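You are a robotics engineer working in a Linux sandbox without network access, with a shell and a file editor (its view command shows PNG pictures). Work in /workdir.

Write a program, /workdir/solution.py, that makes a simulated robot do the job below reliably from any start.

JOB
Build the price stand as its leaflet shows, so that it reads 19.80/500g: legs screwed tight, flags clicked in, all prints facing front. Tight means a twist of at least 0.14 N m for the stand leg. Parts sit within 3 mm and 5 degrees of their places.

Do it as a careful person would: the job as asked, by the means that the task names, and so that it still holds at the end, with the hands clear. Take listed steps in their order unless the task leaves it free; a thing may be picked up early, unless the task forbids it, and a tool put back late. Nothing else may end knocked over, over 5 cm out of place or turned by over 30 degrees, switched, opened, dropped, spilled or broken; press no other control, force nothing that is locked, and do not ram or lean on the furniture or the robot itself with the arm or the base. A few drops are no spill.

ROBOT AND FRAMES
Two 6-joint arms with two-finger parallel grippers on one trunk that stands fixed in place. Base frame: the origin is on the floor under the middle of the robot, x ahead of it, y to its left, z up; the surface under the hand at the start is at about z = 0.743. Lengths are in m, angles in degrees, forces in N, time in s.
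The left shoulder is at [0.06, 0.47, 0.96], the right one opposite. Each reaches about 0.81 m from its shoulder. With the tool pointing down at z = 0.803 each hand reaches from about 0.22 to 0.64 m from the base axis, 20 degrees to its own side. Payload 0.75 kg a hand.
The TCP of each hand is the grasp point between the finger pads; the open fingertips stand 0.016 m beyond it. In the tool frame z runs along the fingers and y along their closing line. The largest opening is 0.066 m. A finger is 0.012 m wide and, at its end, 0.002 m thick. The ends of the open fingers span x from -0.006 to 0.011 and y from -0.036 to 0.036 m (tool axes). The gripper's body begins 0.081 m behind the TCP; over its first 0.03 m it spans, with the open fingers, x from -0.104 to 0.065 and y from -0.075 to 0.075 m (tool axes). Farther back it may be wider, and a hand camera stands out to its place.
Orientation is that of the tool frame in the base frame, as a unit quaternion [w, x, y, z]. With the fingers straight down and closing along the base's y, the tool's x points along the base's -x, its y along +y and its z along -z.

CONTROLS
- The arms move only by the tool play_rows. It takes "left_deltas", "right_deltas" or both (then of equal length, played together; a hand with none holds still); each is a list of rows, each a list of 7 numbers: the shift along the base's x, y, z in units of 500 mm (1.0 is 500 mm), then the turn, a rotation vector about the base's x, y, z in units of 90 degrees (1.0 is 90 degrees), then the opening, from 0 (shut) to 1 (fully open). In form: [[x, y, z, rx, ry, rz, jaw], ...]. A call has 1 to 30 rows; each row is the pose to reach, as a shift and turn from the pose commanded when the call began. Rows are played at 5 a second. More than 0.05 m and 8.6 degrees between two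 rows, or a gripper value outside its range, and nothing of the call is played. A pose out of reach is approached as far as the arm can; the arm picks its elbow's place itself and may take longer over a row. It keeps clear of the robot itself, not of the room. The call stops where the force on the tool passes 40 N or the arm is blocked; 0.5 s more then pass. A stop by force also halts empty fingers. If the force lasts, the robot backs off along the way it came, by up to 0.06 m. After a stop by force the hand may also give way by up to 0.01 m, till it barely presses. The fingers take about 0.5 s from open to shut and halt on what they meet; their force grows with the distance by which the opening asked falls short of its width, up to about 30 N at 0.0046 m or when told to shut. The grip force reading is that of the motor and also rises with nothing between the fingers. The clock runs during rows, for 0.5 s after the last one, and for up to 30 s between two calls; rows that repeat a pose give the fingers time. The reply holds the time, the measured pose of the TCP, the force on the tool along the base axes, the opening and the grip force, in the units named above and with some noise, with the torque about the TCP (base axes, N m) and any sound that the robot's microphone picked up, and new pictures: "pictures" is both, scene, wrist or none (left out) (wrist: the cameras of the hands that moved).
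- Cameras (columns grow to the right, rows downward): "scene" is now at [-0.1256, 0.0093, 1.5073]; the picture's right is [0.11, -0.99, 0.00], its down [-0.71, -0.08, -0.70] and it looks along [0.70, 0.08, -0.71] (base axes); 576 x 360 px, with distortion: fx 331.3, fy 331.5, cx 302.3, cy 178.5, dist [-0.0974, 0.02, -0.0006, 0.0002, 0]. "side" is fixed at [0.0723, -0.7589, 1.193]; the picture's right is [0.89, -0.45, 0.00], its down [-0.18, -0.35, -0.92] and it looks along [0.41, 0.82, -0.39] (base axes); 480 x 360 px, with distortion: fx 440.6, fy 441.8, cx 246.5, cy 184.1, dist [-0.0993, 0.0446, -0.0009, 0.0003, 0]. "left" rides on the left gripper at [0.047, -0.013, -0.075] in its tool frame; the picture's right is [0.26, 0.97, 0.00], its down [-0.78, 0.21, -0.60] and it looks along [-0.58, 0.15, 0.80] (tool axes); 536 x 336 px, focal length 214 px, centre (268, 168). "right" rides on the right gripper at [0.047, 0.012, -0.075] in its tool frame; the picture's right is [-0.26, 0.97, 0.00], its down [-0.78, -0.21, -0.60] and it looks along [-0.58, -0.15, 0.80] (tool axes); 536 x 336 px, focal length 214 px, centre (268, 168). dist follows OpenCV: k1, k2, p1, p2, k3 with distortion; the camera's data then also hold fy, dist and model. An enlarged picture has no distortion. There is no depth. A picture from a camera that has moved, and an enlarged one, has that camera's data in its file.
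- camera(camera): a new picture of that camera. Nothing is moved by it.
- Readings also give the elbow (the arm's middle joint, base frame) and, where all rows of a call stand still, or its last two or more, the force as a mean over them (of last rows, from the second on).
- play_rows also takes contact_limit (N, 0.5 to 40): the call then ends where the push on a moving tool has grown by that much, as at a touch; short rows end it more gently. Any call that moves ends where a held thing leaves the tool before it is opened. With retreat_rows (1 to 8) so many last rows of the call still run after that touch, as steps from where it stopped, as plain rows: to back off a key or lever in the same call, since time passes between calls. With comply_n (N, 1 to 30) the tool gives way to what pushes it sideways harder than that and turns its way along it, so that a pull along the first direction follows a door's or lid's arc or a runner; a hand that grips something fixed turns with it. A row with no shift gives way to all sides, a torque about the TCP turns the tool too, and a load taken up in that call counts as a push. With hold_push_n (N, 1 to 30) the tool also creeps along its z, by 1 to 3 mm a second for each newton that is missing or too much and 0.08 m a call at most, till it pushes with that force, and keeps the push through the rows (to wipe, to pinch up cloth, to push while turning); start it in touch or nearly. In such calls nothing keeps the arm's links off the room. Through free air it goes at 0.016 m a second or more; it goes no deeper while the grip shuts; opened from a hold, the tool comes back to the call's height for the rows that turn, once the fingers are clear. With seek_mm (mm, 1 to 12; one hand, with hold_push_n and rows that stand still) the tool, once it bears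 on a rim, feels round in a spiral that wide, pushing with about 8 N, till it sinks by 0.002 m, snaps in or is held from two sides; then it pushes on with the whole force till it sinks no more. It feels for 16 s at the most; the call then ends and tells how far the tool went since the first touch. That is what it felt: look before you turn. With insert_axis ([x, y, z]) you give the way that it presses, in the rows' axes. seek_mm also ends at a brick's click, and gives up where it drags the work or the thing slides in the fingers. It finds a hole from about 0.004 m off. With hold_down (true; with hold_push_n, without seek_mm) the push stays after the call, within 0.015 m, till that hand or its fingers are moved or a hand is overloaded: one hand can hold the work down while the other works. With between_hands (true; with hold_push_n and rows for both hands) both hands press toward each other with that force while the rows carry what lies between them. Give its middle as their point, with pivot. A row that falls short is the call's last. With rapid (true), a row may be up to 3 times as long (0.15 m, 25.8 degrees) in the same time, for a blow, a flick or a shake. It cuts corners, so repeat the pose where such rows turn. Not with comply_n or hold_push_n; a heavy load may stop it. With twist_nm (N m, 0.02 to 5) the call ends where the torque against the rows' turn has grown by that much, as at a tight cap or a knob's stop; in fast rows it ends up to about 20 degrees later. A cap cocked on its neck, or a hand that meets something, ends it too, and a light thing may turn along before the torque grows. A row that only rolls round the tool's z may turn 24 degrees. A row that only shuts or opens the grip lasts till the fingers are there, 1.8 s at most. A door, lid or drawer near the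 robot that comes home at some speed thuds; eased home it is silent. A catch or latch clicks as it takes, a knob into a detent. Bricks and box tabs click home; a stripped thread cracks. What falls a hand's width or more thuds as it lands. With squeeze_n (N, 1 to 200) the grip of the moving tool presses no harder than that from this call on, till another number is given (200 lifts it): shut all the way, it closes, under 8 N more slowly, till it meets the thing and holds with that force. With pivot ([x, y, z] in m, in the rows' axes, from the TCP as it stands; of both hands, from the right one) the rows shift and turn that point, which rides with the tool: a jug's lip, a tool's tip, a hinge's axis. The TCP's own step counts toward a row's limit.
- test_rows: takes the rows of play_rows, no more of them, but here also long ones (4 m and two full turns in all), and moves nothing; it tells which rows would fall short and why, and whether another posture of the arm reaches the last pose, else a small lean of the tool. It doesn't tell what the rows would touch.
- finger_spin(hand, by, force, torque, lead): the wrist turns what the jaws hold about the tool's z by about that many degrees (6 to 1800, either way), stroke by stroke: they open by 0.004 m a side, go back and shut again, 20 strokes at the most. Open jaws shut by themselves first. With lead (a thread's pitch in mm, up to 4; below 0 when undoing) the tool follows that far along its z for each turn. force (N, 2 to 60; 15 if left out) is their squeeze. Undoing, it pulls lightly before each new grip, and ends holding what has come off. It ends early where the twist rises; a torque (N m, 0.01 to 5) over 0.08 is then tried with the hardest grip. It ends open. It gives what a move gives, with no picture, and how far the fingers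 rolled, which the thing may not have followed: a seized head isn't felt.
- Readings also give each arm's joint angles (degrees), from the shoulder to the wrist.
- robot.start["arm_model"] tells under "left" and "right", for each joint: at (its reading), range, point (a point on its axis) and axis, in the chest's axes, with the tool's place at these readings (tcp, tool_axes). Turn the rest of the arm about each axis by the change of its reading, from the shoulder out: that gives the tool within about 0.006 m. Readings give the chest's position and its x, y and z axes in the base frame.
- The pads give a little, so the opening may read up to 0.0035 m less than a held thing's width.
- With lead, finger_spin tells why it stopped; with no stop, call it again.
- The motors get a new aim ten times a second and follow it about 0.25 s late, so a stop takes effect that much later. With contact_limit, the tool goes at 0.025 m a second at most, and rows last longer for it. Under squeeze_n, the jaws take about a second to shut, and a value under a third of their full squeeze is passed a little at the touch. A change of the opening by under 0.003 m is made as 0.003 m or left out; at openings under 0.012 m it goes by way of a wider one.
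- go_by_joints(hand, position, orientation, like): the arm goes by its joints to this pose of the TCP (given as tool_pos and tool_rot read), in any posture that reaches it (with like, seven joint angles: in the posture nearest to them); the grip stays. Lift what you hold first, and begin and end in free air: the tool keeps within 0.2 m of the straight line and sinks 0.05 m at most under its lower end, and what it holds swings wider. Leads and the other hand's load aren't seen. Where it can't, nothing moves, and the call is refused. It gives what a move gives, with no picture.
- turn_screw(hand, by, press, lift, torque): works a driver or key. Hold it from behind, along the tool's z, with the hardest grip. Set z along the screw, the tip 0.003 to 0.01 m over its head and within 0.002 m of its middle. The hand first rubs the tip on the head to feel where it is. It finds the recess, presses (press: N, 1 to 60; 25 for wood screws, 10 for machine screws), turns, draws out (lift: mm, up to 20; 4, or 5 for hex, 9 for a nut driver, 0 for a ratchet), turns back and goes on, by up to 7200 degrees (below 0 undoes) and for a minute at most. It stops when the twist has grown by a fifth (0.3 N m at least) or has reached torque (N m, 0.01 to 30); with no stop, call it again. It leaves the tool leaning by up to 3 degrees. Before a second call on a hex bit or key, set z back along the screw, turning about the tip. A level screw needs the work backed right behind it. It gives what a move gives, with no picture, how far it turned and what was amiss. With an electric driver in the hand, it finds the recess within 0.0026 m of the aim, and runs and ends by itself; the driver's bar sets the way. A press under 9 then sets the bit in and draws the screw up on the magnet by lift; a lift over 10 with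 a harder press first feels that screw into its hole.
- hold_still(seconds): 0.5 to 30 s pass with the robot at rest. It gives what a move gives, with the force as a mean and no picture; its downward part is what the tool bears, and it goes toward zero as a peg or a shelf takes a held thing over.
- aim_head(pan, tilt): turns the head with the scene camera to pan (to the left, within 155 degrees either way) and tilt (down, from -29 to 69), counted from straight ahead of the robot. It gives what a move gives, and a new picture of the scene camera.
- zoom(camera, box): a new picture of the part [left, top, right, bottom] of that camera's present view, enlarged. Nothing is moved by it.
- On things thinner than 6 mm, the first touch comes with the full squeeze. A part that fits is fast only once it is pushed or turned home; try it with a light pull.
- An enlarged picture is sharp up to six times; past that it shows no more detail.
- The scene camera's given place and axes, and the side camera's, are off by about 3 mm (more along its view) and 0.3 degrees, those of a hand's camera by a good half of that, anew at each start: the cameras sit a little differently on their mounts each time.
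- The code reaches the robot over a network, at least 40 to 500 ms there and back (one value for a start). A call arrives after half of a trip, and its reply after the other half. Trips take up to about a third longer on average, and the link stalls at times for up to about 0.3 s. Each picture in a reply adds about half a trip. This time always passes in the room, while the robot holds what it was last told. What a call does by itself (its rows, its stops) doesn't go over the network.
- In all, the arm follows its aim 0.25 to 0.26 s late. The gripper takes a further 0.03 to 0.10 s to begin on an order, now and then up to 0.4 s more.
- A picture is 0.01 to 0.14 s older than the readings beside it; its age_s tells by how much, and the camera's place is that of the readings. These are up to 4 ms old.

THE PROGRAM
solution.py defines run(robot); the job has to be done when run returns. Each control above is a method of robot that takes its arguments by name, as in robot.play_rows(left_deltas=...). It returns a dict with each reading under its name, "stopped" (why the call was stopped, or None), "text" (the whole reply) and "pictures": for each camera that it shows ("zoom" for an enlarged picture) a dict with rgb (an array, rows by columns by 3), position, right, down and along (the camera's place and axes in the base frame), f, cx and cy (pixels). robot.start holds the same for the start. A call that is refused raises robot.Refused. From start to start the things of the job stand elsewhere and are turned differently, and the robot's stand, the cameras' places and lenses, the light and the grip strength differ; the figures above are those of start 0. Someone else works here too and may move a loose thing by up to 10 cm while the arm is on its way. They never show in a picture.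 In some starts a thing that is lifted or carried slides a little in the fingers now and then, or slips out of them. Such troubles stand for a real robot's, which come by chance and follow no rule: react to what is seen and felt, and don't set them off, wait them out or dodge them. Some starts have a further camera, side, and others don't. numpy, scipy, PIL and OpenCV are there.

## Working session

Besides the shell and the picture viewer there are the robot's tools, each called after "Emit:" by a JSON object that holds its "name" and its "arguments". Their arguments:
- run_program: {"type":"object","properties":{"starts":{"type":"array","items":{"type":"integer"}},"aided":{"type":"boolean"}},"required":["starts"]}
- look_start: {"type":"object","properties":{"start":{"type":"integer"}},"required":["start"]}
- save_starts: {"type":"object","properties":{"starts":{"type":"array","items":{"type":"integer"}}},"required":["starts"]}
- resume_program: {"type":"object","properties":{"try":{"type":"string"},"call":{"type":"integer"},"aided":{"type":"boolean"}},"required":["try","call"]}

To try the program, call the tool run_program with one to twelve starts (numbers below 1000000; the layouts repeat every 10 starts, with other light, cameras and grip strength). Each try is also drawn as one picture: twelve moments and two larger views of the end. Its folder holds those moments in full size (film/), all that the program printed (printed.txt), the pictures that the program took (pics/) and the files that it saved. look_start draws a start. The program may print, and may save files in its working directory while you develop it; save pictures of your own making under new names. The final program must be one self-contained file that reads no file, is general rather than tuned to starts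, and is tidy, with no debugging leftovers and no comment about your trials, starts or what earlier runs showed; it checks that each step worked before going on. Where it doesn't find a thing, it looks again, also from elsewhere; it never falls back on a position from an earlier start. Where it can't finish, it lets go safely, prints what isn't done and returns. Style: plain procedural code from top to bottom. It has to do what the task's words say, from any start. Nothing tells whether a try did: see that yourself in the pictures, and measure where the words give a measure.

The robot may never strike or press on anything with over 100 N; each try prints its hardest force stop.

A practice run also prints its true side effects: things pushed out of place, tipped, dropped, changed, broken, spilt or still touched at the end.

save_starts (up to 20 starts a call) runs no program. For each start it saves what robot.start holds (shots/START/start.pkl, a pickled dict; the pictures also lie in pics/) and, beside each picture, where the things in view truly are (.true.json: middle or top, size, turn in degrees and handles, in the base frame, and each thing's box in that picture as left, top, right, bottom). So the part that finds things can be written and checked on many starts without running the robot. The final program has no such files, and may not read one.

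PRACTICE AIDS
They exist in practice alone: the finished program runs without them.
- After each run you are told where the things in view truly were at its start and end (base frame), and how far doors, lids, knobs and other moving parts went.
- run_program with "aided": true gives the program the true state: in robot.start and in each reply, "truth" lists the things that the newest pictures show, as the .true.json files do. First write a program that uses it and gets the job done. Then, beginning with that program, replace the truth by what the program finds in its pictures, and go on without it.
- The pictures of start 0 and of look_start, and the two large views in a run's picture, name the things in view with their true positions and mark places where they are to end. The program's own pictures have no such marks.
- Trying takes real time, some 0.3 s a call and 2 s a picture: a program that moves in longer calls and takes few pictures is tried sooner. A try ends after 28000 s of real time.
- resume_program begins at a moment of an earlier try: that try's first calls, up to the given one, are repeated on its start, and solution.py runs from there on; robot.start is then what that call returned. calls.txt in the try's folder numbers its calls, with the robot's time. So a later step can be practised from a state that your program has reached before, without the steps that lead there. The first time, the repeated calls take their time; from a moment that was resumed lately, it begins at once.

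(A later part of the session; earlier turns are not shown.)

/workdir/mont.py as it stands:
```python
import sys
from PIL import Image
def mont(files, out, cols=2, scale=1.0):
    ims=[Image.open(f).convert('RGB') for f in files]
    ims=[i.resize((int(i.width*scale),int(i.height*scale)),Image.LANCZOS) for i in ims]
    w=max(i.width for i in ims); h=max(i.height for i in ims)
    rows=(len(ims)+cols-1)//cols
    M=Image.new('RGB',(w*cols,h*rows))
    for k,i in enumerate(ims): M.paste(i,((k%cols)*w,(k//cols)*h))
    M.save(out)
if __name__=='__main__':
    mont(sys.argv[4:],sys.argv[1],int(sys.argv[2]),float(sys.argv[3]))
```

Emit:
{"name": "run_program", "arguments": {"starts": [144,145,149,150,153,156,158,168]}}

```text
start 144: the program ran to its end; ended at 1298 s after 874 calls; force stops 0; side effects: none; picture: runs/028_start144/film.png
truly, at the start (base frame, m): tile rail middle [0.535, 0.09, 0.768], turned -90.0 degrees; yuan tile middle [0.446, -0.072, 0.779], turned 141.0 degrees; number one tile middle [0.486, 0.245, 0.779], turned 69.0 degrees; number nine tile middle [0.603, -0.225, 0.761], turned -165.0 degrees; point tile middle [0.571, -0.135, 0.78], turned -90.0 degrees; number eight tile middle [0.371, 0.37, 0.771], turned -50.0 degrees; number zero tile middle [0.376, -0.051, 0.779], turned -173.0 degrees; weight tile middle [0.455, 0.315, 0.78], turned -90.0 degrees; red name card middle [0.595, 0.09, 0.814], turned -90.0 degrees; stand leg middle [0.355, 0.245, 0.782], turned -90.0 degrees; stand leg middle [0.373, -0.084, 0.763], turned -20.0 degrees; orange star flag middle [0.33, 0.15, 0.832], turned -90.0 degrees; green round flag middle [0.33, 0.03, 0.831], turned -90.0 degrees; number three tile middle [0.397, 0.315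, 0.78], turned -90.0 degrees; number five tile middle [0.339, -0.135, 0.78], turned -90.0 degrees; stand foot middle [0.43, 0.09, 0.763], turned -90.0 degrees
truly, at the end (base frame, m): tile rail middle [0.427, 0.091, 0.83], turned -93.0 degrees; yuan tile middle [0.422, 0.193, 0.861], turned -93.0 degrees; number one tile middle [0.421, 0.159, 0.861], turned -93.0 degrees; number nine tile middle [0.419, 0.125, 0.861], turned -93.0 degrees; point tile middle [0.418, 0.098, 0.861], turned -93.0 degrees; number eight tile middle [0.417, 0.071, 0.861], turned -93.0 degrees; number zero tile middle [0.415, 0.037, 0.861], turned -93.0 degrees; weight tile middle [0.413, -0.004, 0.861], turned -93.0 degrees; red name card middle [0.438, 0.09, 0.895], turned -93.0 degrees; stand leg middle [0.43, 0.171, 0.795], turned 57.0 degrees; stand leg middle [0.423, 0.011, 0.795], turned -70.0 degrees; orange star flag middle [0.433, 0.227, 0.913], turned -93.0 degrees; green round flag middle [0.421, -0.045, 0.911], turned -92.0 degrees; purple price tag middle [0.335, -0.45, 0.768], turned -90.0 degrees; clear divider middle [0.39, -0.374, 0.79], turned 0.0 degrees; clear divider middle [0.39, -0.336, 0.79], turned 0.0 degrees

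start 145: the program ran to its end; ended at 1718 s after 989 calls; force stops 0; side effects: none; picture: runs/028_start145/film.png
truly, at the start (base frame, m): tile rail middle [0.535, -0.11, 0.768], turned -90.0 degrees; yuan tile middle [0.504, -0.387, 0.771], turned -22.0 degrees; number one tile middle [0.578, 0.021, 0.779], turned 71.0 degrees; number nine tile middle [0.4, -0.419, 0.76], turned 14.0 degrees; point tile middle [0.571, -0.335, 0.78], turned -90.0 degrees; number eight tile middle [0.434, 0.053, 0.779], turned -72.0 degrees; number zero tile middle [0.431, -0.256, 0.779], turned 119.0 degrees; weight tile middle [0.455, 0.115, 0.78], turned -90.0 degrees; red name card middle [0.595, -0.11, 0.814], turned -90.0 degrees; stand leg middle [0.353, 0.032, 0.762], turned 161.0 degrees; stand leg middle [0.355, -0.265, 0.782], turned -90.0 degrees; orange star flag middle [0.33, -0.05, 0.832], turned -90.0 degrees; green round flag middle [0.33, -0.17, 0.831], turned -90.0 degrees; number three tile middle [0.397, 0.115, 0.78], turned -90.0 degrees; stand foot middle [0.43, -0.11, 0.763], turned -90.0 degrees; clear divider middle [0.39, -0.46, 0.79], turned 0.0 degrees
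truly, at the end (base frame, m): tile rail middle [0.428, -0.11, 0.83], turned -88.0 degrees; yuan tile middle [0.415, -0.009, 0.861], turned -88.0 degrees; number one tile middle [0.417, -0.043, 0.861], turned -88.0 degrees; number nine tile middle [0.418, -0.076, 0.861], turned -88.0 degrees; point tile middle [0.419, -0.103, 0.861], turned -88.0 degrees; number eight tile middle [0.419, -0.13, 0.861], turned -88.0 degrees; number zero tile middle [0.42, -0.164, 0.861], turned -88.0 degrees; weight tile middle [0.422, -0.205, 0.861], turned -88.0 degrees; red name card middle [0.439, -0.11, 0.895], turned -88.0 degrees; stand leg middle [0.425, -0.031, 0.795], turned -67.0 degrees; stand leg middle [0.43, -0.191, 0.795], turned 127.0 degrees; orange star flag middle [0.423, 0.026, 0.913], turned -88.0 degrees; green round flag middle [0.432, -0.246, 0.911], turned -88.0 degrees; clear divider middle [0.39, -0.46, 0.79], turned 0.0 degrees; number five tile middle [0.339, -0.335, 0.78], turned -90.0 degrees; clear divider middle [0.39, -0.498, 0.79], turned 0.0 degrees

start 149: the program ran to its end; ended at 1334 s after 883 calls; force stops 0; side effects: none; picture: runs/028_start149/film.png
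truly, at the start (base frame, m): tile rail middle [0.535, 0.09, 0.768], turned -90.0 degrees; yuan tile middle [0.307, -0.115, 0.779], turned 69.0 degrees; number one tile middle [0.455, 0.262, 0.779], turned 42.0 degrees; number nine tile middle [0.298, -0.036, 0.779], turned 128.0 degrees; point tile middle [0.571, -0.135, 0.78], turned -90.0 degrees; number eight tile middle [0.535, 0.269, 0.779], turned 121.0 degrees; number zero tile middle [0.302, -0.159, 0.779], turned -99.0 degrees; weight tile middle [0.455, 0.315, 0.78], turned -90.0 degrees; red name card middle [0.595, 0.09, 0.814], turned -90.0 degrees; stand leg middle [0.354, 0.252, 0.762], turned -87.0 degrees; stand leg middle [0.378, -0.076, 0.764], turned 22.0 degrees; orange star flag middle [0.33, 0.15, 0.832], turned -90.0 degrees; green round flag middle [0.33, 0.03, 0.831], turned -90.0 degrees; number five tile middle [0.339, -0.135, 0.78], turned -90.0 degrees; number three tile middle [0.397, 0.315, 0.78], turned -90.0 degrees; clear divider middle [0.39, -0.26, 0.79], turned 0.0 degrees
truly, at the end (base frame, m): tile rail middle [0.43, 0.09, 0.83], turned -90.0 degrees; yuan tile middle [0.421, 0.191, 0.861], turned -90.0 degrees; number one tile middle [0.421, 0.157, 0.861], turned -90.0 degrees; number nine tile middle [0.421, 0.123, 0.861], turned -90.0 degrees; point tile middle [0.421, 0.096, 0.861], turned -90.0 degrees; number eight tile middle [0.421, 0.07, 0.861], turned -90.0 degrees; number zero tile middle [0.421, 0.036, 0.861], turned -90.0 degrees; weight tile middle [0.421, -0.005, 0.861], turned -90.0 degrees; red name card middle [0.441, 0.09, 0.895], turned -90.0 degrees; stand leg middle [0.43, 0.17, 0.795], turned 147.0 degrees; stand leg middle [0.43, 0.01, 0.795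], turned -115.0 degrees; orange star flag middle [0.43, 0.226, 0.913], turned -90.0 degrees; green round flag middle [0.43, -0.046, 0.911], turned -90.0 degrees; purple price tag middle [0.335, -0.45, 0.768], turned -90.0 degrees; clear divider middle [0.39, -0.374, 0.79], turned 0.0 degrees; clear divider middle [0.39, -0.336, 0.79], turned 0.0 degrees

start 150: the program ran to its end; ended at 1291 s after 969 calls; force stops 0; side effects: none; picture: runs/028_start150/film.png
truly, at the start (base frame, m): tile rail middle [0.535, -0.01, 0.768], turned -90.0 degrees; yuan tile middle [0.656, -0.183, 0.748], turned -71.0 degrees; number one tile middle [0.309, -0.016, 0.779], turned 177.0 degrees; number nine tile middle [0.382, -0.298, 0.771], turned -136.0 degrees; point tile middle [0.571, -0.235, 0.78], turned -90.0 degrees; number eight tile middle [0.599, 0.136, 0.779], turned -174.0 degrees; number zero tile middle [0.625, -0.064, 0.771], turned -108.0 degrees; weight tile middle [0.455, 0.215, 0.78], turned -90.0 degrees; red name card middle [0.595, -0.01, 0.814], turned -90.0 degrees; stand leg middle [0.354, 0.127, 0.762], turned -173.0 degrees; stand leg middle [0.355, -0.165, 0.782], turned -90.0 degrees; orange star flag middle [0.33, 0.05, 0.832], turned -90.0 degrees; green round flag middle [0.33, -0.07, 0.831], turned -90.0 degrees; number five tile middle [0.339, -0.235, 0.78], turned -90.0 degrees; number three tile middle [0.397, 0.215, 0.78], turned -90.0 degrees; clear divider middle [0.39, -0.36, 0.79], turned 0.0 degrees
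truly, at the end (base frame, m): tile rail middle [0.431, -0.009, 0.83], turned -90.0 degrees; yuan tile middle [0.422, 0.092, 0.861], turned -90.0 degrees; number one tile middle [0.422, 0.059, 0.861], turned -90.0 degrees; number nine tile middle [0.422, 0.024, 0.861], turned -90.0 degrees; point tile middle [0.422, -0.002, 0.861], turned -90.0 degrees; number eight tile middle [0.422, -0.029, 0.861], turned -90.0 degrees; number zero tile middle [0.422, -0.063, 0.861], turned -90.0 degrees; weight tile middle [0.423, -0.104, 0.861], turned -90.0 degrees; red name card middle [0.442, -0.009, 0.895], turned -90.0 degrees; stand leg middle [0.431, 0.071, 0.795], turned 67.0 degrees; stand leg middle [0.431, -0.089, 0.795], turned 92.0 degrees; orange star flag middle [0.43, 0.127, 0.913], turned -90.0 degrees; green round flag middle [0.432, -0.145, 0.911], turned -89.0 degrees; clear divider middle [0.39, -0.436, 0.79], turned 0.0 degrees; clear divider middle [0.39, -0.398, 0.79], turned 0.0 degrees; clear divider middle [0.39, -0.474, 0.79], turned 0.0 degrees

start 153: the program ran to its end; ended at 1353 s after 969 calls; force stops 0; side effects: none; picture: runs/028_start153/film.png
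truly, at the start (base frame, m): tile rail middle [0.535, -0.01, 0.768], turned -90.0 degrees; yuan tile middle [0.529, -0.32, 0.764], turned 161.0 degrees; number one tile middle [0.36, 0.278, 0.771], turned -127.0 degrees; number nine tile middle [0.303, -0.171, 0.779], turned 91.0 degrees; point tile middle [0.571, -0.235, 0.78], turned -90.0 degrees; number eight tile middle [0.251, 0.133, 0.745], turned 91.0 degrees; number zero tile middle [0.657, -0.208, 0.748], turned -79.0 degrees; weight tile middle [0.455, 0.215, 0.78], turned -90.0 degrees; red name card middle [0.595, -0.01, 0.814], turned -90.0 degrees; stand leg middle [0.355, 0.145, 0.782], turned -90.0 degrees; stand leg middle [0.355, -0.165, 0.782], turned -90.0 degrees; orange star flag middle [0.33, 0.05, 0.832], turned -90.0 degrees; green round flag middle [0.33, -0.07, 0.831], turned -90.0 degrees; number three tile middle [0.397, 0.215, 0.78], turned -90.0 degrees; number seven tile middle [0.571, 0.215, 0.78], turned -90.0 degrees; stand foot middle [0.43, -0.01, 0.763], turned -90.0 degrees
truly, at the end (base frame, m): tile rail middle [0.431, -0.012, 0.83], turned -91.0 degrees; yuan tile middle [0.423, 0.09, 0.861], turned -91.0 degrees; number one tile middle [0.422, 0.056, 0.861], turned -91.0 degrees; number nine tile middle [0.422, 0.022, 0.861], turned -91.0 degrees; point tile middle [0.422, -0.005, 0.861], turned -91.0 degrees; number eight tile middle [0.421, -0.032, 0.861], turned -91.0 degrees; number zero tile middle [0.42, -0.065, 0.861], turned -91.0 degrees; weight tile middle [0.42, -0.107, 0.861], turned -91.0 degrees; red name card middle [0.442, -0.012, 0.895], turned -91.0 degrees; stand leg middle [0.431, 0.069, 0.795], turned -81.0 degrees; stand leg middle [0.43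, -0.091, 0.795], turned 88.0 degrees; orange star flag middle [0.433, 0.124, 0.913], turned -91.0 degrees; green round flag middle [0.429, -0.148, 0.911], turned -91.0 degrees; clear divider middle [0.39, -0.436, 0.79], turned 0.0 degrees; clear divider middle [0.39, -0.398, 0.79], turned 0.0 degrees; clear divider middle [0.39, -0.474, 0.79], turned 0.0 degrees

start 156: the program ran to its end; ended at 1421 s after 984 calls; force stops 0; side effects: none; picture: runs/028_start156/film.png
truly, at the start (base frame, m): tile rail middle [0.535, -0.01, 0.768], turned -90.0 degrees; yuan tile middle [0.311, -0.184, 0.779], turned 46.0 degrees; number one tile middle [0.604, 0.117, 0.779], turned -179.0 degrees; number nine tile middle [0.328, -0.117, 0.779], turned -4.0 degrees; point tile middle [0.571, -0.235, 0.78], turned -90.0 degrees; number eight tile middle [0.298, 0.256, 0.771], turned 52.0 degrees; number zero tile middle [0.63, -0.329, 0.745], turned 5.0 degrees; weight tile middle [0.455, 0.215, 0.78], turned -90.0 degrees; red name card middle [0.595, -0.01, 0.814], turned -90.0 degrees; stand leg middle [0.366, 0.143, 0.762], turned -135.0 degrees; stand leg middle [0.355, -0.165, 0.782], turned -90.0 degrees; orange star flag middle [0.33, 0.05, 0.832], turned -90.0 degrees; green round flag middle [0.33, -0.07, 0.831], turned -90.0 degrees; number five tile middle [0.339, -0.235, 0.78], turned -90.0 degrees; clear divider middle [0.39, -0.36, 0.79], turned 0.0 degrees; number three tile middle [0.397, 0.215, 0.78], turned -90.0 degrees
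truly, at the end (base frame, m): tile rail middle [0.431, -0.01, 0.83], turned -90.0 degrees; yuan tile middle [0.422, 0.092, 0.861], turned -90.0 degrees; number one tile middle [0.422, 0.058, 0.861], turned -90.0 degrees; number nine tile middle [0.422, 0.025, 0.861], turned -90.0 degrees; point tile middle [0.422, -0.002, 0.861], turned -90.0 degrees; number eight tile middle [0.422, -0.03, 0.861], turned -90.0 degrees; number zero tile middle [0.421, -0.063, 0.861], turned -90.0 degrees; weight tile middle [0.421, -0.104, 0.861], turned -90.0 degrees; red name card middle [0.442, -0.01, 0.895], turned -90.0 degrees; stand leg middle [0.431, 0.07, 0.795], turned 32.0 degrees; stand leg middle [0.431, -0.09, 0.795], turned 63.0 degrees; orange star flag middle [0.431, 0.126, 0.913], turned -90.0 degrees; green round flag middle [0.43, -0.146, 0.911], turned -90.0 degrees; clear divider middle [0.39, -0.436, 0.79], turned 0.0 degrees; clear divider middle [0.39, -0.398, 0.79], turned 0.0 degrees; clear divider middle [0.39, -0.474, 0.79], turned 0.0 degrees

start 158: the program ran to its end; ended at 1962 s after 1365 calls; force stops 0; side effects: none; picture: runs/028_start158/film.png
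truly, at the start (base frame, m): tile rail middle [0.582, 0.061, 0.768], turned 91.0 degrees; yuan tile middle [0.491, -0.185, 0.771], turned 48.0 degrees; number one tile middle [0.607, 0.268, 0.779], turned 5.0 degrees; number nine tile middle [0.417, 0.006, 0.779], turned 101.0 degrees; point tile middle [0.621, -0.135, 0.78], turned -90.0 degrees; number eight tile middle [0.348, 0.299, 0.779], turned 85.0 degrees; number zero tile middle [0.566, -0.208, 0.757], turned -120.0 degrees; weight tile middle [0.505, 0.315, 0.78], turned -90.0 degrees; red name card middle [0.645, 0.09, 0.814], turned -90.0 degrees; stand leg middle [0.404, 0.262, 0.762], turned -72.0 degrees; stand leg middle [0.405, -0.065, 0.782], turned -90.0 degrees; orange star flag middle [0.38, 0.15, 0.832], turned -90.0 degrees; green round flag middle [0.38, 0.03, 0.831], turned -90.0 degrees; number five tile middle [0.389, -0.135, 0.78], turned -90.0 degrees; clear divider middle [0.44, -0.26, 0.79], turned 0.0 degrees; clear divider middle [0.44, -0.298, 0.79], turned 0.0 degrees
truly, at the end (base frame, m): tile rail middle [0.478, 0.092, 0.83], turned -92.0 degrees; yuan tile middle [0.472, 0.194, 0.861], turned -91.0 degrees; number one tile middle [0.471, 0.16, 0.861], turned -92.0 degrees; number nine tile middle [0.47, 0.127, 0.861], turned -93.0 degrees; point tile middle [0.469, 0.099, 0.861], turned -92.0 degrees; number eight tile middle [0.469, 0.073, 0.861], turned -92.0 degrees; number zero tile middle [0.467, 0.039, 0.861], turned -92.0 degrees; weight tile middle [0.466, -0.003, 0.861], turned -92.0 degrees; red name card middle [0.489, 0.092, 0.895], turned -92.0 degrees; stand leg middle [0.481, 0.172, 0.795], turned 143.0 degrees; stand leg middle [0.475, 0.012, 0.795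], turned -27.0 degrees; orange star flag middle [0.482, 0.228, 0.913], turned -92.0 degrees; green round flag middle [0.473, -0.044, 0.911], turned -91.0 degrees; purple price tag middle [0.385, -0.45, 0.768], turned -90.0 degrees; clear divider middle [0.44, -0.374, 0.79], turned 0.0 degrees; clear divider middle [0.44, -0.336, 0.79], turned 0.0 degrees

start 168: the program ran to its end; ended at 1877 s after 1339 calls; force stops 2, the hardest at 40 N; side effects: none; picture: runs/028_start168/film.png
truly, at the start (base frame, m): tile rail middle [0.582, 0.061, 0.768], turned 91.0 degrees; yuan tile middle [0.491, -0.185, 0.771], turned 48.0 degrees; number one tile middle [0.607, 0.268, 0.779], turned 5.0 degrees; number nine tile middle [0.417, 0.006, 0.779], turned 101.0 degrees; point tile middle [0.621, -0.135, 0.78], turned -90.0 degrees; number eight tile middle [0.348, 0.299, 0.779], turned 85.0 degrees; number zero tile middle [0.566, -0.208, 0.757], turned -120.0 degrees; weight tile middle [0.505, 0.315, 0.78], turned -90.0 degrees; red name card middle [0.645, 0.09, 0.814], turned -90.0 degrees; stand leg middle [0.404, 0.262, 0.762], turned -72.0 degrees; stand leg middle [0.405, -0.065, 0.782], turned -90.0 degrees; orange star flag middle [0.38, 0.15, 0.832], turned -90.0 degrees; green round flag middle [0.38, 0.03, 0.831], turned -90.0 degrees; number three tile middle [0.447, 0.315, 0.78], turned -90.0 degrees; number five tile middle [0.389, -0.135, 0.78], turned -90.0 degrees; clear divider middle [0.44, -0.26, 0.79], turned 0.0 degrees
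truly, at the end (base frame, m): tile rail middle [0.447, 0.098, 0.812], turned -115.0 degrees; yuan tile middle [0.476, 0.181, 0.871], turned -115.0 degrees; number one tile middle [0.463, 0.152, 0.861], turned -115.0 degrees; number nine tile middle [0.45, 0.123, 0.852], turned -115.0 degrees; point tile middle [0.438, 0.098, 0.844], turned -115.0 degrees; number eight tile middle [0.428, 0.076, 0.837], turned -115.0 degrees; number zero tile middle [0.414, 0.046, 0.827], turned -115.0 degrees; weight tile middle [0.397, 0.01, 0.816], turned -115.0 degrees; red name card middle [0.455, 0.074, 0.873], turned -115.0 degrees; stand leg middle [0.48, 0.172, 0.795], turned 138.0 degrees; stand leg middle [0.473, 0.012, 0.795], turned -112.0 degrees; orange star flag middle [0.469, 0.182, 0.924], turned -112.0 degrees; green round flag middle [0.381, 0.031, 0.831], turned -91.0 degrees; purple price tag middle [0.385, -0.45, 0.768], turned -90.0 degrees; clear divider middle [0.44, -0.374, 0.79], turned 0.0 degrees; clear divider middle [0.44, -0.336, 0.79], turned 0.0 degrees
```

```bash
cd /workdir
cat runs/028_*/printed.txt | cut -c1-200; grep -n -E "PROGRESS|TEXT|lose|FAILED" runs/028_start168/log.txt | grep -v "twist\|torque" | cut -c1-200 | tail -50
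```

```text
1464:   TEXT 1289 stops so far: 1, the hardest at 40 N
1468:   TEXT 1292 stops so far: 1, the hardest at 40 N
1472:   TEXT 1295 stops so far: 1, the hardest at 40 N
1474:   TEXT 1296 stops so far: 2, the hardest at 40 N
1475:   TEXT 1296 stopped in row 7 (left hand): the force on the tool passed its limit at 40 N (the readings are from after the stop); the commanded pose is now the measured one
1477:   TEXT 1297 stops so far: 2, the hardest at 40 N
1478:   TEXT 1298 stops so far: 2, the hardest at 40 N
1481:   TEXT 1299 stops so far: 2, the hardest at 40 N
1482:   TEXT 1300 stops so far: 2, the hardest at 40 N
1483:   TEXT 1301 stops so far: 2, the hardest at 40 N
1491:   TEXT 1304 stops so far: 2, the hardest at 40 N
1493:   TEXT 1305 stops so far: 2, the hardest at 40 N
1494:   TEXT 1306 stops so far: 2, the hardest at 40 N
1498:   TEXT 1310 stops so far: 2, the hardest at 40 N
1502:   TEXT 1313 stops so far: 2, the hardest at 40 N
1506:   TEXT 1316 stops so far: 2, the hardest at 40 N
1508:   TEXT 1317 stops so far: 2, the hardest at 40 N
1515:  TRAVEL FAILED right [156.3 -92.7  12.9  79.9 -45.  -47.5]
1520:  TRAVEL FAILED right [156.3 -92.7  12.9  79.9 -45.  -47.5]
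1525:  TRAVEL FAILED right [156.3 -92.7  12.9  79.9 -45.  -47.5]
1530:  TRAVEL FAILED right [156.3 -92.7  12.9  79.9 -45.  -47.5]
1535:  TRAVEL FAILED right [156.3 -92.7  12.9  79.9 -45.  -47.5]
1540:  TRAVEL FAILED right [156.3 -92.7  12.9  79.9 -45.  -47.5]
1545:  TRAVEL FAILED right [156.3 -92.7  12.9  79.9 -45.  -47.5]
1550:  TRAVEL FAILED right [156.3 -92.7  12.9  79.9 -45.  -47.5]
1555:  TRAVEL FAILED right [156.3 -92.7  12.9  79.9 -45.  -47.5]
1560:  TRAVEL FAILED right [156.3 -92.7  12.9  79.9 -45.  -47.5]
1565:  TRAVEL FAILED right [156.3 -92.7  12.9  79.9 -45.  -47.5]
1570:  TRAVEL FAILED right [156.3 -92.7  12.9  79.9 -45.  -47.5]
1575:  TRAVEL FAILED right [156.3 -92.7  12.9  79.9 -45.  -47.5]
1580:  TRAVEL FAILED right [156.3 -92.7  12.9  79.9 -45.  -47.5]
1585:  TRAVEL FAILED right [156.3 -92.7  12.9  79.9 -45.  -47.5]
1590:  TRAVEL FAILED right [156.3 -92.7  12.9  79.9 -45.  -47.5]
1595:  TRAVEL FAILED right [156.3 -92.7  12.9  79.9 -45.  -47.5]
1600:  TRAVEL FAILED right [156.3 -92.7  12.9  79.9 -45.  -47.5]
1605:  TRAVEL FAILED right [156.3 -92.7  12.9  79.9 -45.  -47.5]
1610:  TRAVEL FAILED right [156.3 -92.7  12.9  79.9 -45.  -47.5]
1615:  TRAVEL FAILED right [156.3 -92.7  12.9  79.9 -45.  -47.5]
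1620:  TRAVEL FAILED right [156.3 -92.7  12.9  79.9 -45.  -47.5]
1625:  TRAVEL FAILED right [156.3 -92.7  12.9  79.9 -45.  -47.5]
1628:PROGRESS round False 1851.5
1651:   TEXT 1320 stops so far: 2, the hardest at 40 N
1655:   TEXT 1324 stops so far: 2, the hardest at 40 N
1659:   TEXT 1327 stops so far: 2, the hardest at 40 N
1663:   TEXT 1330 stops so far: 2, the hardest at 40 N
1665:   TEXT 1331 stops so far: 2, the hardest at 40 N
1670:   TEXT 1334 stops so far: 2, the hardest at 40 N
1671:   TEXT 1335 stops so far: 2, the hardest at 40 N
1672:   TEXT 1336 stops so far: 2, the hardest at 40 N
1679:   TEXT 1339 stops so far: 2, the hardest at 40 N
```

View /workdir/runs/028_start168/film.png

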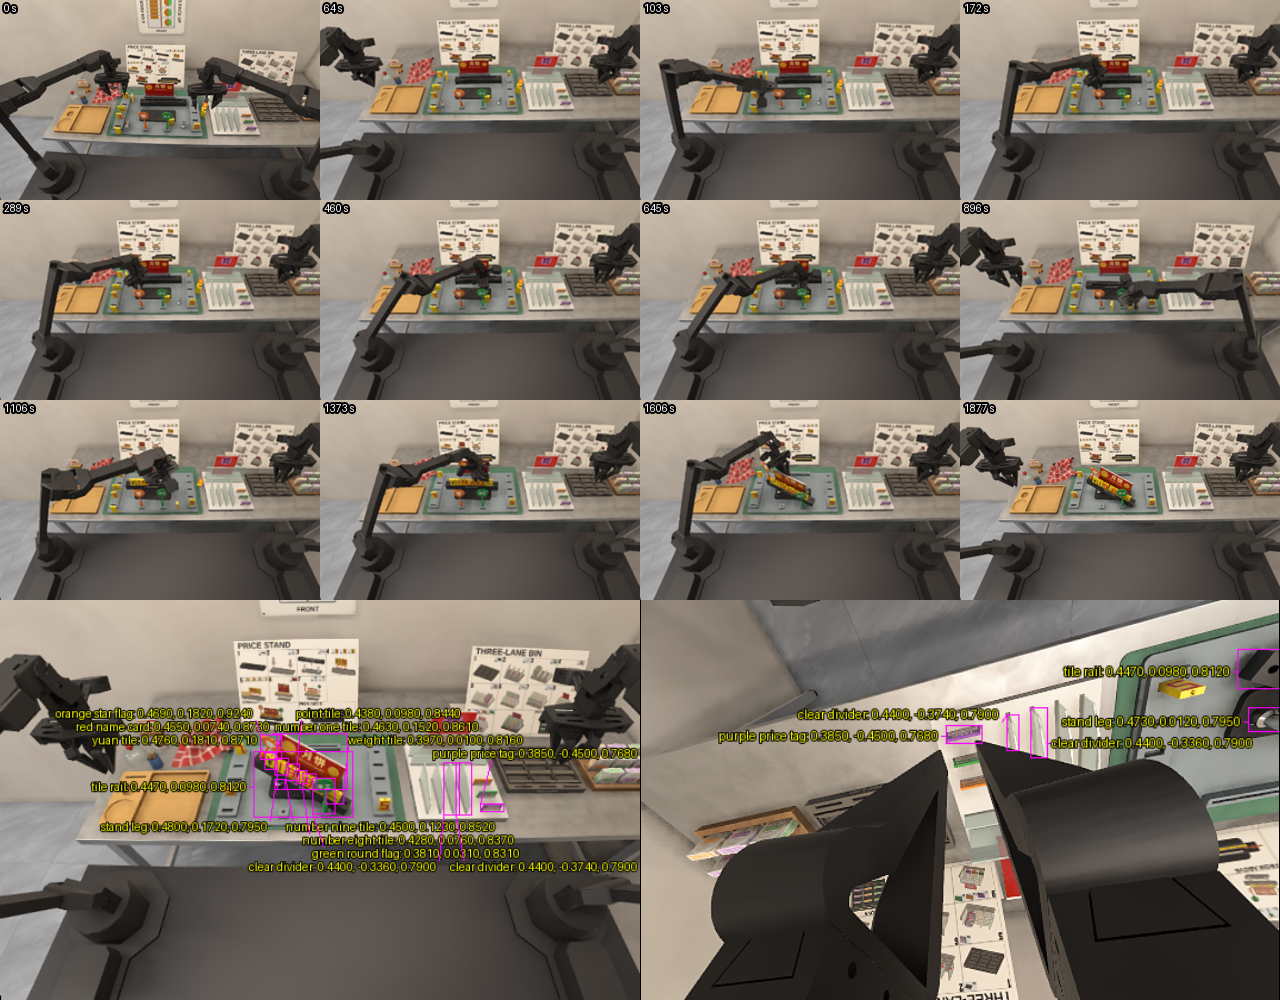

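```bash
cd /workdir && L=runs/028_start168/log.txt; n=$(grep -n "fit star" $L | head -1 | cut -d: -f1); sed -n "$n,+95p" $L | grep -v "stops so far" | cut -c1-215
```

```text
# 987 t=1419 fit star
## 987 t=1419 plan star [-22.6 137.4  98.    0.   -0.3  -2.4]
## 987 plan -> {hand=left tool=[-124.8   57.8  145.3 -127.3 -127.3   -0.1] width=5 cost=0.00 target=[-22.6 137.4  98.    0.   -0.3  -2.4] final=True} cpu 0
## 987 t=1419 grip star {hand=left tool=[-124.8   57.8  145.3 -127.3 -127.3   -0.1] width=5 cost=0.00 target=[-22.6 137.4  98.    0.   -0.3  -2.4] final=True} <function carry_out.<locals>.<lambda> at 0x7f8042712ac0>
  move 989 left 28 miss [ 1.1 -0.6 -1.1] open 13.9  trim [0. 0. 0.] 
  look 991 scene board 0.90 rail 0.82 foot 0.99 card 0.92 round 0.94 leg_1 0.95 tile44 0.99 tile30_0 0.92 tile30_2 0.85 tile30_3 0.90 tile30_4 0.86 tile30_7 0.93 tile16 0.89 *star 0.94
  look 992 left board 1.00 rail 0.94 foot 0.99 leg_0 0.96 tile30_2 0.98 tile30_3 1.00 *star 0.84
  move 993 left 5 miss [-1.5 -0.6  0.3] open 13.9  trim [-0.6  0.3  0.6] 
  look 994 scene board 0.91 rail 0.74 foot 0.99 card 0.90 round 0.95 leg_1 0.95 tile44 0.96 tile30_0 0.93 tile30_2 0.82 tile30_4 0.86 tile30_7 0.93 tile16 0.89 *star 0.93
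  look 995 left board 0.99 rail 1.00 foot 0.97 round 1.00 leg_0 0.96 tile30_2 0.98 tile30_3 1.00 *star 0.85
  move 996 left 3 miss [-0.9 -1.3  0. ] open 13.9  trim [ 0.8  0.4 -0. ] 
  look 997 scene board 0.91 rail 0.77 foot 0.99 card 0.91 round 0.94 leg_1 0.95 tile44 0.96 tile30_0 0.92 tile30_2 0.84 tile30_4 0.87 tile30_7 0.92 tile16 0.90 *star 0.89
  look 998 left board 0.99 rail 0.98 foot 0.98 round 1.00 leg_0 0.93 tile30_2 0.99 tile30_3 1.00 *star 0.82
## 999 grip -> True cpu 1
  move 1000 left 6 miss [-0.6 -0.8  0.3] open 2.9 [-125.3   60.2   51.9    0.3    0.1   -0.1] inhand [   3.     0.   129.3 -127.3 -127.3    0. ] trim [ 0.8  0.4 -0. ] 
  look 1001 scene board 0.91 rail 0.85 foot 0.98 card 0.83 round 0.94 leg_1 0.95 tile44 0.96 tile30_0 0.94 tile30_1 0.89 tile30_2 0.87 tile30_4 0.86 tile30_7 0.93 tile16 0.89 *star 0.83
  look 1002 left board 0.99 rail 0.90 foot 1.00 card 0.55 leg_0 0.96 tile30_2 0.99 tile30_3 1.00 tile30_6 1.00 *star 0.82
## 1002 t=1438 plan star [-22.6 137.4  98.    0.   -0.3  -2.4]
## 1002 plan -> {hand=left tool=[-125.    56.9  181.3 -127.2 -127.    -0.1] width=5 cost=3.00 target=[-22.6 137.4  98.    0.   -0.3  -2.4] final=True} cpu 0
## 1002 t=1438 put star rail [  0. 136.  36.   0.   0.   0.] 10.00
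  move 1003 left 9 miss [ 0.6  0.  -0.4] open 2.9 [-22.5 137.5 127.5   0.   -0.1  -2.4] inhand [  3.    0.2 129.5 127.3 127.1  -0.1] trim [0. 0. 0.] 
  look 1005 scene board 0.94 rail 0.80 card 0.99 leg_0 0.94 tile30_0 1.00 tile30_1 0.86 tile30_2 0.88 tile30_3 0.91 tile30_4 0.91 tile30_6 0.96 tile16 0.96 *star 0.89
  look 1006 left board 0.95 rail 0.89 foot 0.98 tile30_6 1.00 *star 0.88
  move 1007 left 4 miss [-0.4  0.6 -0.9] open 2.9 [-23.6 138.1 110.2   0.   -0.3  -2.5] inhand [  3.1   0.  129.2 127.4 127.1  -0.1] trim [-0.5  0.  -0.1] 
  look 1008 scene board 0.94 rail 0.69 card 1.00 leg_0 0.94 tile30_0 0.81 tile30_1 0.87 tile30_2 0.87 tile30_3 0.91 tile30_4 0.90 tile30_6 0.97 tile16 0.95 *star 0.89
  look 1009 left board 0.99 rail 0.94 foot 0.98 card 0.89 tile30_6 1.00 *star 0.85
  move 1010 left 5 miss [-1.   0.2 -1.6] open 2.9 [-23.7 137.5 109.8   0.1  -0.3  -2.4] inhand [  3.1  -0.  129.1 127.4 127.1   0. ] trim [ 0.1 -0.4  0.5] 
  look 1011 scene board 0.95 rail 0.72 card 1.00 leg_0 0.93 tile30_0 0.85 tile30_1 0.84 tile30_2 0.87 tile30_3 0.95 tile30_4 0.89 tile30_6 0.96 tile16 0.94 *star 0.87
  look 1012 left board 0.99 rail 0.96 foot 0.98 card 0.90 tile30_6 1.00 *star 0.86
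  move 1013 left 5 miss [-0.5 -0.5  2. ] open 2.9 [-22.5 136.3 114.2  -0.2  -0.4  -2.1] inhand [  3.1  -0.1 129.1 127.4 127.1   0. ] trim [ 0.6 -0.4  1.3] 
  look 1014 scene board 0.95 rail 0.72 card 0.99 leg_0 0.94 tile30_0 0.81 tile30_1 0.87 tile30_2 0.88 tile30_3 0.92 tile30_4 0.90 tile30_6 0.97 tile16 0.95 *star 0.88
  look 1015 left board 0.92 rail 0.94 foot 0.97 tile30_6 1.00 *star 0.86
  move 1016 left 4 miss [0.8 1.3 2.2] open 2.9 [-21.  139.  102.5   0.   -0.4  -2.1] inhand [  3.1  -0.1 129.2 127.4 127.1  -0. ] trim [ 0.6  0.1 -0.5] 
  move 1017 left 3 miss [-0.1  1.1  2.1] open 2.9 [-22.1 138.8  96.4   0.   -0.3  -2.1] inhand [  3.1  -0.1 129.2 127.4 127.1  -0. ] trim [ 0.6  0.1 -0.5] 
  look 1018 scene board 0.93 rail 0.40 card 0.33 leg_0 0.93 tile30_0 0.87 tile30_1 0.81 tile30_2 0.30 tile30_3 0.49 tile30_4 0.46 tile30_6 0.27 tile16 0.38 *star 0.92
  look 1019 left board 0.99 rail 0.95 foot 0.98 card 0.57 tile30_6 0.90 *star 0.85
### 1019 t=1457 let_go star rail [ -0. 136.  36.   0.   0.   0.] True
  move 1022 left 6 miss [-0.8  0.1  0.1] open 13.9  trim [ 0.6  0.1 -0.5] 
  look 1023 scene board 0.90 rail 0.46 foot 0.99 card 0.40 round 0.94 leg_0 0.94 tile44 0.23 tile30_0 0.97 tile30_1 0.71 tile30_2 0.53 tile30_3 0.33 tile30_4 0.49 tile30_6 0.32 tile30_7 0.51 tile16 0.53 *star 0.71
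  look 1024 left board 0.98 rail 0.64 foot 0.89 card 0.38 tile30_1 0.93 *star 0.84
### 1024 let_go -> None cpu 1
## 1024 put -> True cpu 3
# 1024 fit -> True cpu 5
PROGRESS star True 1462.3
   part card rail [11.6 -0.3 19.7 -0.  -0.1 -0.1]  
   part star rail [ -0.8 137.1  33.   -4.9  -3.7   0.3]  
   part round board [-124.7  -60.    16.4   -0.    -0.1    0.1]  
   part rail foot [ 0.1 -0.2 61.9  0.  -0.3 -0. ]  
   part foot board [-28.3   1.7   0.    0.    0.   -2. ]  
   part tile16 rail [-9.7  7.4 47.9 -0.1  1.6  0.3]  point
   part tile44 rail [ -8.6 -95.4  48.2   0.1   0.1   0.1]  weight
   part tile30 0 board [-57.6 225.5  29.    0.2  -0.7  -0.4]  three
   part tile30 1 board [116.6 225.6  28.9   0.3  -0.9   0. ]  seven
   part tile30 2 rail [-8.6 33.9 48.2  0.1 -0.5 -0.3]  nine
   part tile30 3 rail [-8.6 67.7 48.2 -0.1 -0.2 -0.2]  one
   part tile30 4 rail [ -8.5 -20.2  48.3   0.2  -0.5   0.3]  eight
   part tile30 5 board [-115.8 -225.4   29.    -0.2   -0.7    0. ]  five
   part tile30 6 rail [ -8.8 102.5  48.4   0.1  -0.   -0. ]  yuan
   part tile30 7 rail [ -8.4 -53.6  48.3   0.1  -0.5  -0.1]  zero
   part leg 0 foot [ -0.1  80.1  12.1  -0.1  -0.1 -60. ]  
   part leg 1 foot [ -0.1 -80.   12.1   0.1  -0.2 119.9]  
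CHECKPOINT star 1024
# 1024 t=1462 fit round
## 1024 t=1462 plan round [ -33.3 -134.5   97.9    0.    -0.3   -2.1]
## 1024 plan -> {hand=right tool=[-125.   -65.9  143.9 -116.4 -116.5  -20.6] width=5 cost=0.25 target=[ -33.3 -134.5   97.9    0.    -0.3   -2.1] final=True} cpu 0
## 1024 t=1462 grip round {hand=right tool=[-125.   -65.9  143.9 -116.4 -116.5  -20.6] width=5 cost=0.25 target=[ -33.3 -134.5   97.9    0.    -0.3   -2.1] final=True} <function carry_out.<locals>.<lambda> at 0x7f80
  move 1025 left 14 miss [ 0.2 -1.1 -0.3] open 13.9  trim [0. 0. 0.] 
  move 1026 right 14 miss [ 1.3  0.9 -0.9] open 13.9  trim [0. 0. 0.] 
  look 1028 scene board 0.91 foot 0.99 card 0.28 star 0.70 round 0.94 leg_0 0.94 leg_1 0.92 tile30_1 1.00 tile30_2 0.43 tile30_3 0.36 tile30_4 0.46 tile30_6 0.35 tile30_7 0.47 tile16 0.47 *rail 0.42
### 1028 t=1472 lose rail
## 1028 grip -> False cpu 0
## 1028 t=1472 survey
  move 1029 right 14 miss [ 0.3 -0.9  1.6] open 13.9  trim [0. 0. 0.] 
  look 1032 scene board 0.88 foot 0.81 round 0.92 leg_0 0.61 leg_1 0.40 tile30_0 0.89 tile30_1 0.70 tile30_5 0.87
  move 1041 left 7 miss [-0.3  1.   1. ] open 0.0  trim [0. 0. 0.] 
  look 1042 left board 0.77 foot 0.62 leg_0 0.58 tile30_0 0.96
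  move 1048 left 7 miss [ 4.  -0.4 -0. ] open 0.0  trim [0. 0. 0.] 
  move 1049 right 11 miss [-0.4  0.5  3.5] open 0.0  trim [0. 0. 0.] 
  look 1050 right board 0.96 foot 0.42 leg_1 0.29 tile30_5 0.99
  move 1055 right 11 miss [-0.9 -1.2 -1. ] open 0.0  trim [0. 0. 0.] 
  move 1056 left 20 miss [-1.5 -1.   2.9] open 0.0  trim [0. 0. 0.] 
  look 1057 left board 0.91
  move 1061 left 20 miss [0.4 0.8 1.1] open 0.0  trim [0. 0. 0.] 
  move 1062 right 21 miss [-1.9  0.7 -2.4] open 0.0  trim [0. 0. 0.] 
  look 1063 right board 0.93 foot 0.93 leg_0 0.94 tile30_1 0.96
  move 1067 right 21 miss [ 0.7  0.6 -0.5] open 0.0  trim [0. 0. 0.] 
  move 1068 left 12 miss [ 0.1 -3.4  0.5] open 0.0  trim [0. 0. 0.] 
  look 1069 left board 0.37 foot 0.73 round 0.00 leg_0 0.48 leg_1 0.68
### 1072 t=1529 adopt {kind=rail rest=lying mark=1.47}
## 1072 survey -> None cpu 12
## 1072 t=1529 plan round [ -33.4 -134.2   98.     0.     0.    -2.2]
## 1072 plan -> {hand=right tool=[-125.   -61.7  145.5 -116.5  116.3   20.4] width=5 cost=0.24 target=[ -33.4 -134.2   98.     0.     0.    -2.2] final=True} cpu 0
## 1072 t=1529 grip round {hand=right tool=[-125.   -61.7  145.5 -116.5  116.3   20.4] width=5 cost=0.24 target=[ -33.4 -134.2   98.     0.     0.    -2.2] final=True} <function carry_out.<locals>.<lambda> at 0x7f80
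  move 1073 left 12 miss [-0.5  0.5  1. ] open 0.0  trim [0. 0. 0.] 
  move 1074 right 14 miss [-0.4 -0.1  1.1] open 13.9  trim [0. 0. 0.] 
  look 1076 scene board 0.79 foot 0.88 card 0.18 star 0.34 round 0.95 leg_0 0.27 leg_1 0.73 tile44 0.59 tile30_0 0.94 tile30_1 0.65 tile30_2 0.14 tile30_3 0.32 tile30_4 0.21 tile30_6 0.32 tile30_7 0.26 tile16 0.25 *
```

```bash
cd /workdir && R=runs/028_start168; python3 mont.py tmp/a.png 2 0.75 $R/ov/1014_scene.jpg $R/ov/1018_scene.jpg $R/ov/1023_scene.jpg $R/ov/1028_scene.jpg; L=$R/log.txt; n=$(grep -n "1072 survey" $L | head -1 | cut -d: -f1); sed -n "$n,+400p" $L | grep -E "^#|stopped|heard" | cut -c1-170 | head -60
```

```text
## 1072 survey -> None cpu 12
## 1072 t=1529 plan round [ -33.4 -134.2   98.     0.     0.    -2.2]
## 1072 plan -> {hand=right tool=[-125.   -61.7  145.5 -116.5  116.3   20.4] width=5 cost=0.24 target=[ -33.4 -134.2   98.     0.     0.    -2.2] final=True} cpu 0
## 1072 t=1529 grip round {hand=right tool=[-125.   -61.7  145.5 -116.5  116.3   20.4] width=5 cost=0.24 target=[ -33.4 -134.2   98.     0.     0.    -2.2] final=True} <f
### 1076 t=1539 lose rail
## 1077 grip -> False cpu 1
## 1077 t=1539 survey
## 1137 survey -> None cpu 15
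## 1137 t=1618 survey
## 1196 survey -> None cpu 14
## 1196 t=1695 survey
### 1255 t=1770 adopt {kind=rail rest=lying mark=1.37}
## 1255 survey -> None cpu 14
## 1255 t=1770 plan round [ -34.2 -134.4   98.     0.     0.    -2.4]
## 1255 plan -> {hand=left tool=[-144.6  -37.5  140.2   94.2   87.6  -42.1] width=5 cost=1.68 target=[ -34.2 -134.4   98.     0.     0.    -2.4] final=True} cpu 0
## 1255 t=1770 grip round {hand=left tool=[-144.6  -37.5  140.2   94.2   87.6  -42.1] width=5 cost=1.68 target=[ -34.2 -134.4   98.     0.     0.    -2.4] final=True} <fu
## 1271 grip -> True cpu 3
   TEXT 1272 stopped in row 8 (left hand): the force on the tool passed its limit at 40 N (the readings are from after the stop); the commanded pose is now the measured o
## 1274 t=1796 let_go round board [-126.4  -58.7   16.4   -6.6   -8.2    0.4] True
## 1279 let_go -> None cpu 1
## 1279 t=1801 plan round [ -34.2 -134.4   98.     0.     0.    -2.4]
## 1279 plan -> {hand=left tool=[-142.1  -33.6  137.5   91.8  -97.2   57.9] width=5 cost=1.69 target=[ -34.2 -134.4   98.     0.     0.    -2.4] final=True} cpu 0
## 1279 t=1801 grip round {hand=left tool=[-142.1  -33.6  137.5   91.8  -97.2   57.9] width=5 cost=1.69 target=[ -34.2 -134.4   98.     0.     0.    -2.4] final=True} <fu
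## 1295 grip -> True cpu 2
   TEXT 1296 stopped in row 7 (left hand): the force on the tool passed its limit at 40 N (the readings are from after the stop); the commanded pose is now the measured o
## 1298 t=1825 let_go round board [-125.9  -59.    17.6   -7.5   -7.6    0.3] True
## 1303 let_go -> None cpu 1
## 1303 t=1830 plan round [ -34.2 -134.4   98.     0.     0.    -2.4]
## 1303 plan -> {hand=right tool=[-140.4  -49.3  142.2  -98.3   91.    40.9] width=5 cost=2.05 target=[ -34.2 -134.4   98.     0.     0.    -2.4] final=True} cpu 0
## 1303 t=1830 grip round {hand=right tool=[-140.4  -49.3  142.2  -98.3   91.    40.9] width=5 cost=2.05 target=[ -34.2 -134.4   98.     0.     0.    -2.4] final=True} <f
## 1316 grip -> True cpu 1
## 1319 t=1852 plan round [ -34.2 -134.4   98.     0.     0.    -2.4]
## 1319 plan -> {hand=right tool=[-139.2  -48.5  176.2  -98.    91.2   40.8] width=5 cost=4.43 target=[ -34.2 -134.4   98.     0.     0.    -2.4] final=True} cpu 0
## 1319 t=1852 put round rail [   0. -136.   36.    0.    0.    0.] 10.00
## 1319 put -> False cpu 0
## 1319 t=1852 plan round [ -34.2 -134.4   98.     0.     0.    -2.4]
## 1319 plan -> {hand=right tool=[-139.2  -48.5  176.2  -98.    91.2   40.8] width=5 cost=4.43 target=[ -34.2 -134.4   98.     0.     0.    -2.4] final=True} cpu 0
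## 1319 t=1852 put round rail [   0. -136.   36.    0.    0.    0.] 10.00
## 1319 put -> False cpu 0
## 1319 t=1852 plan round [ -34.2 -134.4   98.     0.     0.    -2.4]
## 1319 plan -> {hand=right tool=[-139.2  -48.5  176.2  -98.    91.2   40.8] width=5 cost=4.43 target=[ -34.2 -134.4   98.     0.     0.    -2.4] final=True} cpu 0
## 1319 t=1852 put round rail [   0. -136.   36.    0.    0.    0.] 10.00
## 1319 put -> False cpu 0
## 1319 t=1852 plan round [ -34.2 -134.4   98.     0.     0.    -2.4]
## 1319 plan -> {hand=right tool=[-139.2  -48.5  176.2  -98.    91.2   40.8] width=5 cost=4.43 target=[ -34.2 -134.4   98.     0.     0.    -2.4] final=True} cpu 0
## 1319 t=1852 put round rail [   0. -136.   36.    0.    0.    0.] 10.00
## 1319 put -> False cpu 0
## 1319 t=1852 plan round [ -34.2 -134.4   98.     0.     0.    -2.4]
## 1319 plan -> {hand=right tool=[-139.2  -48.5  176.2  -98.    91.2   40.8] width=5 cost=4.43 target=[ -34.2 -134.4   98.     0.     0.    -2.4] final=True} cpu 0
## 1319 t=1852 put round rail [   0. -136.   36.    0.    0.    0.] 10.00
## 1319 put -> False cpu 0
## 1319 t=1852 plan round [ -34.2 -134.4   98.     0.     0.    -2.4]
## 1319 plan -> {hand=right tool=[-139.2  -48.5  176.2  -98.    91.2   40.8] width=5 cost=4.43 target=[ -34.2 -134.4   98.     0.     0.    -2.4] final=True} cpu 0
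## 1319 t=1852 put round rail [   0. -136.   36.    0.    0.    0.] 10.00
## 1319 put -> False cpu 0
## 1319 t=1852 plan round [ -34.2 -134.4   98.     0.     0.    -2.4]
## 1319 plan -> {hand=right tool=[-139.2  -48.5  176.2  -98.    91.2   40.8] width=5 cost=4.43 target=[ -34.2 -134.4   98.     0.     0.    -2.4] final=True} cpu 0
## 1319 t=1852 put round rail [   0. -136.   36.    0.    0.    0.] 10.00
## 1319 put -> False cpu 0
## 1319 t=1852 plan round [ -34.2 -134.4   98.     0.     0.    -2.4]
```

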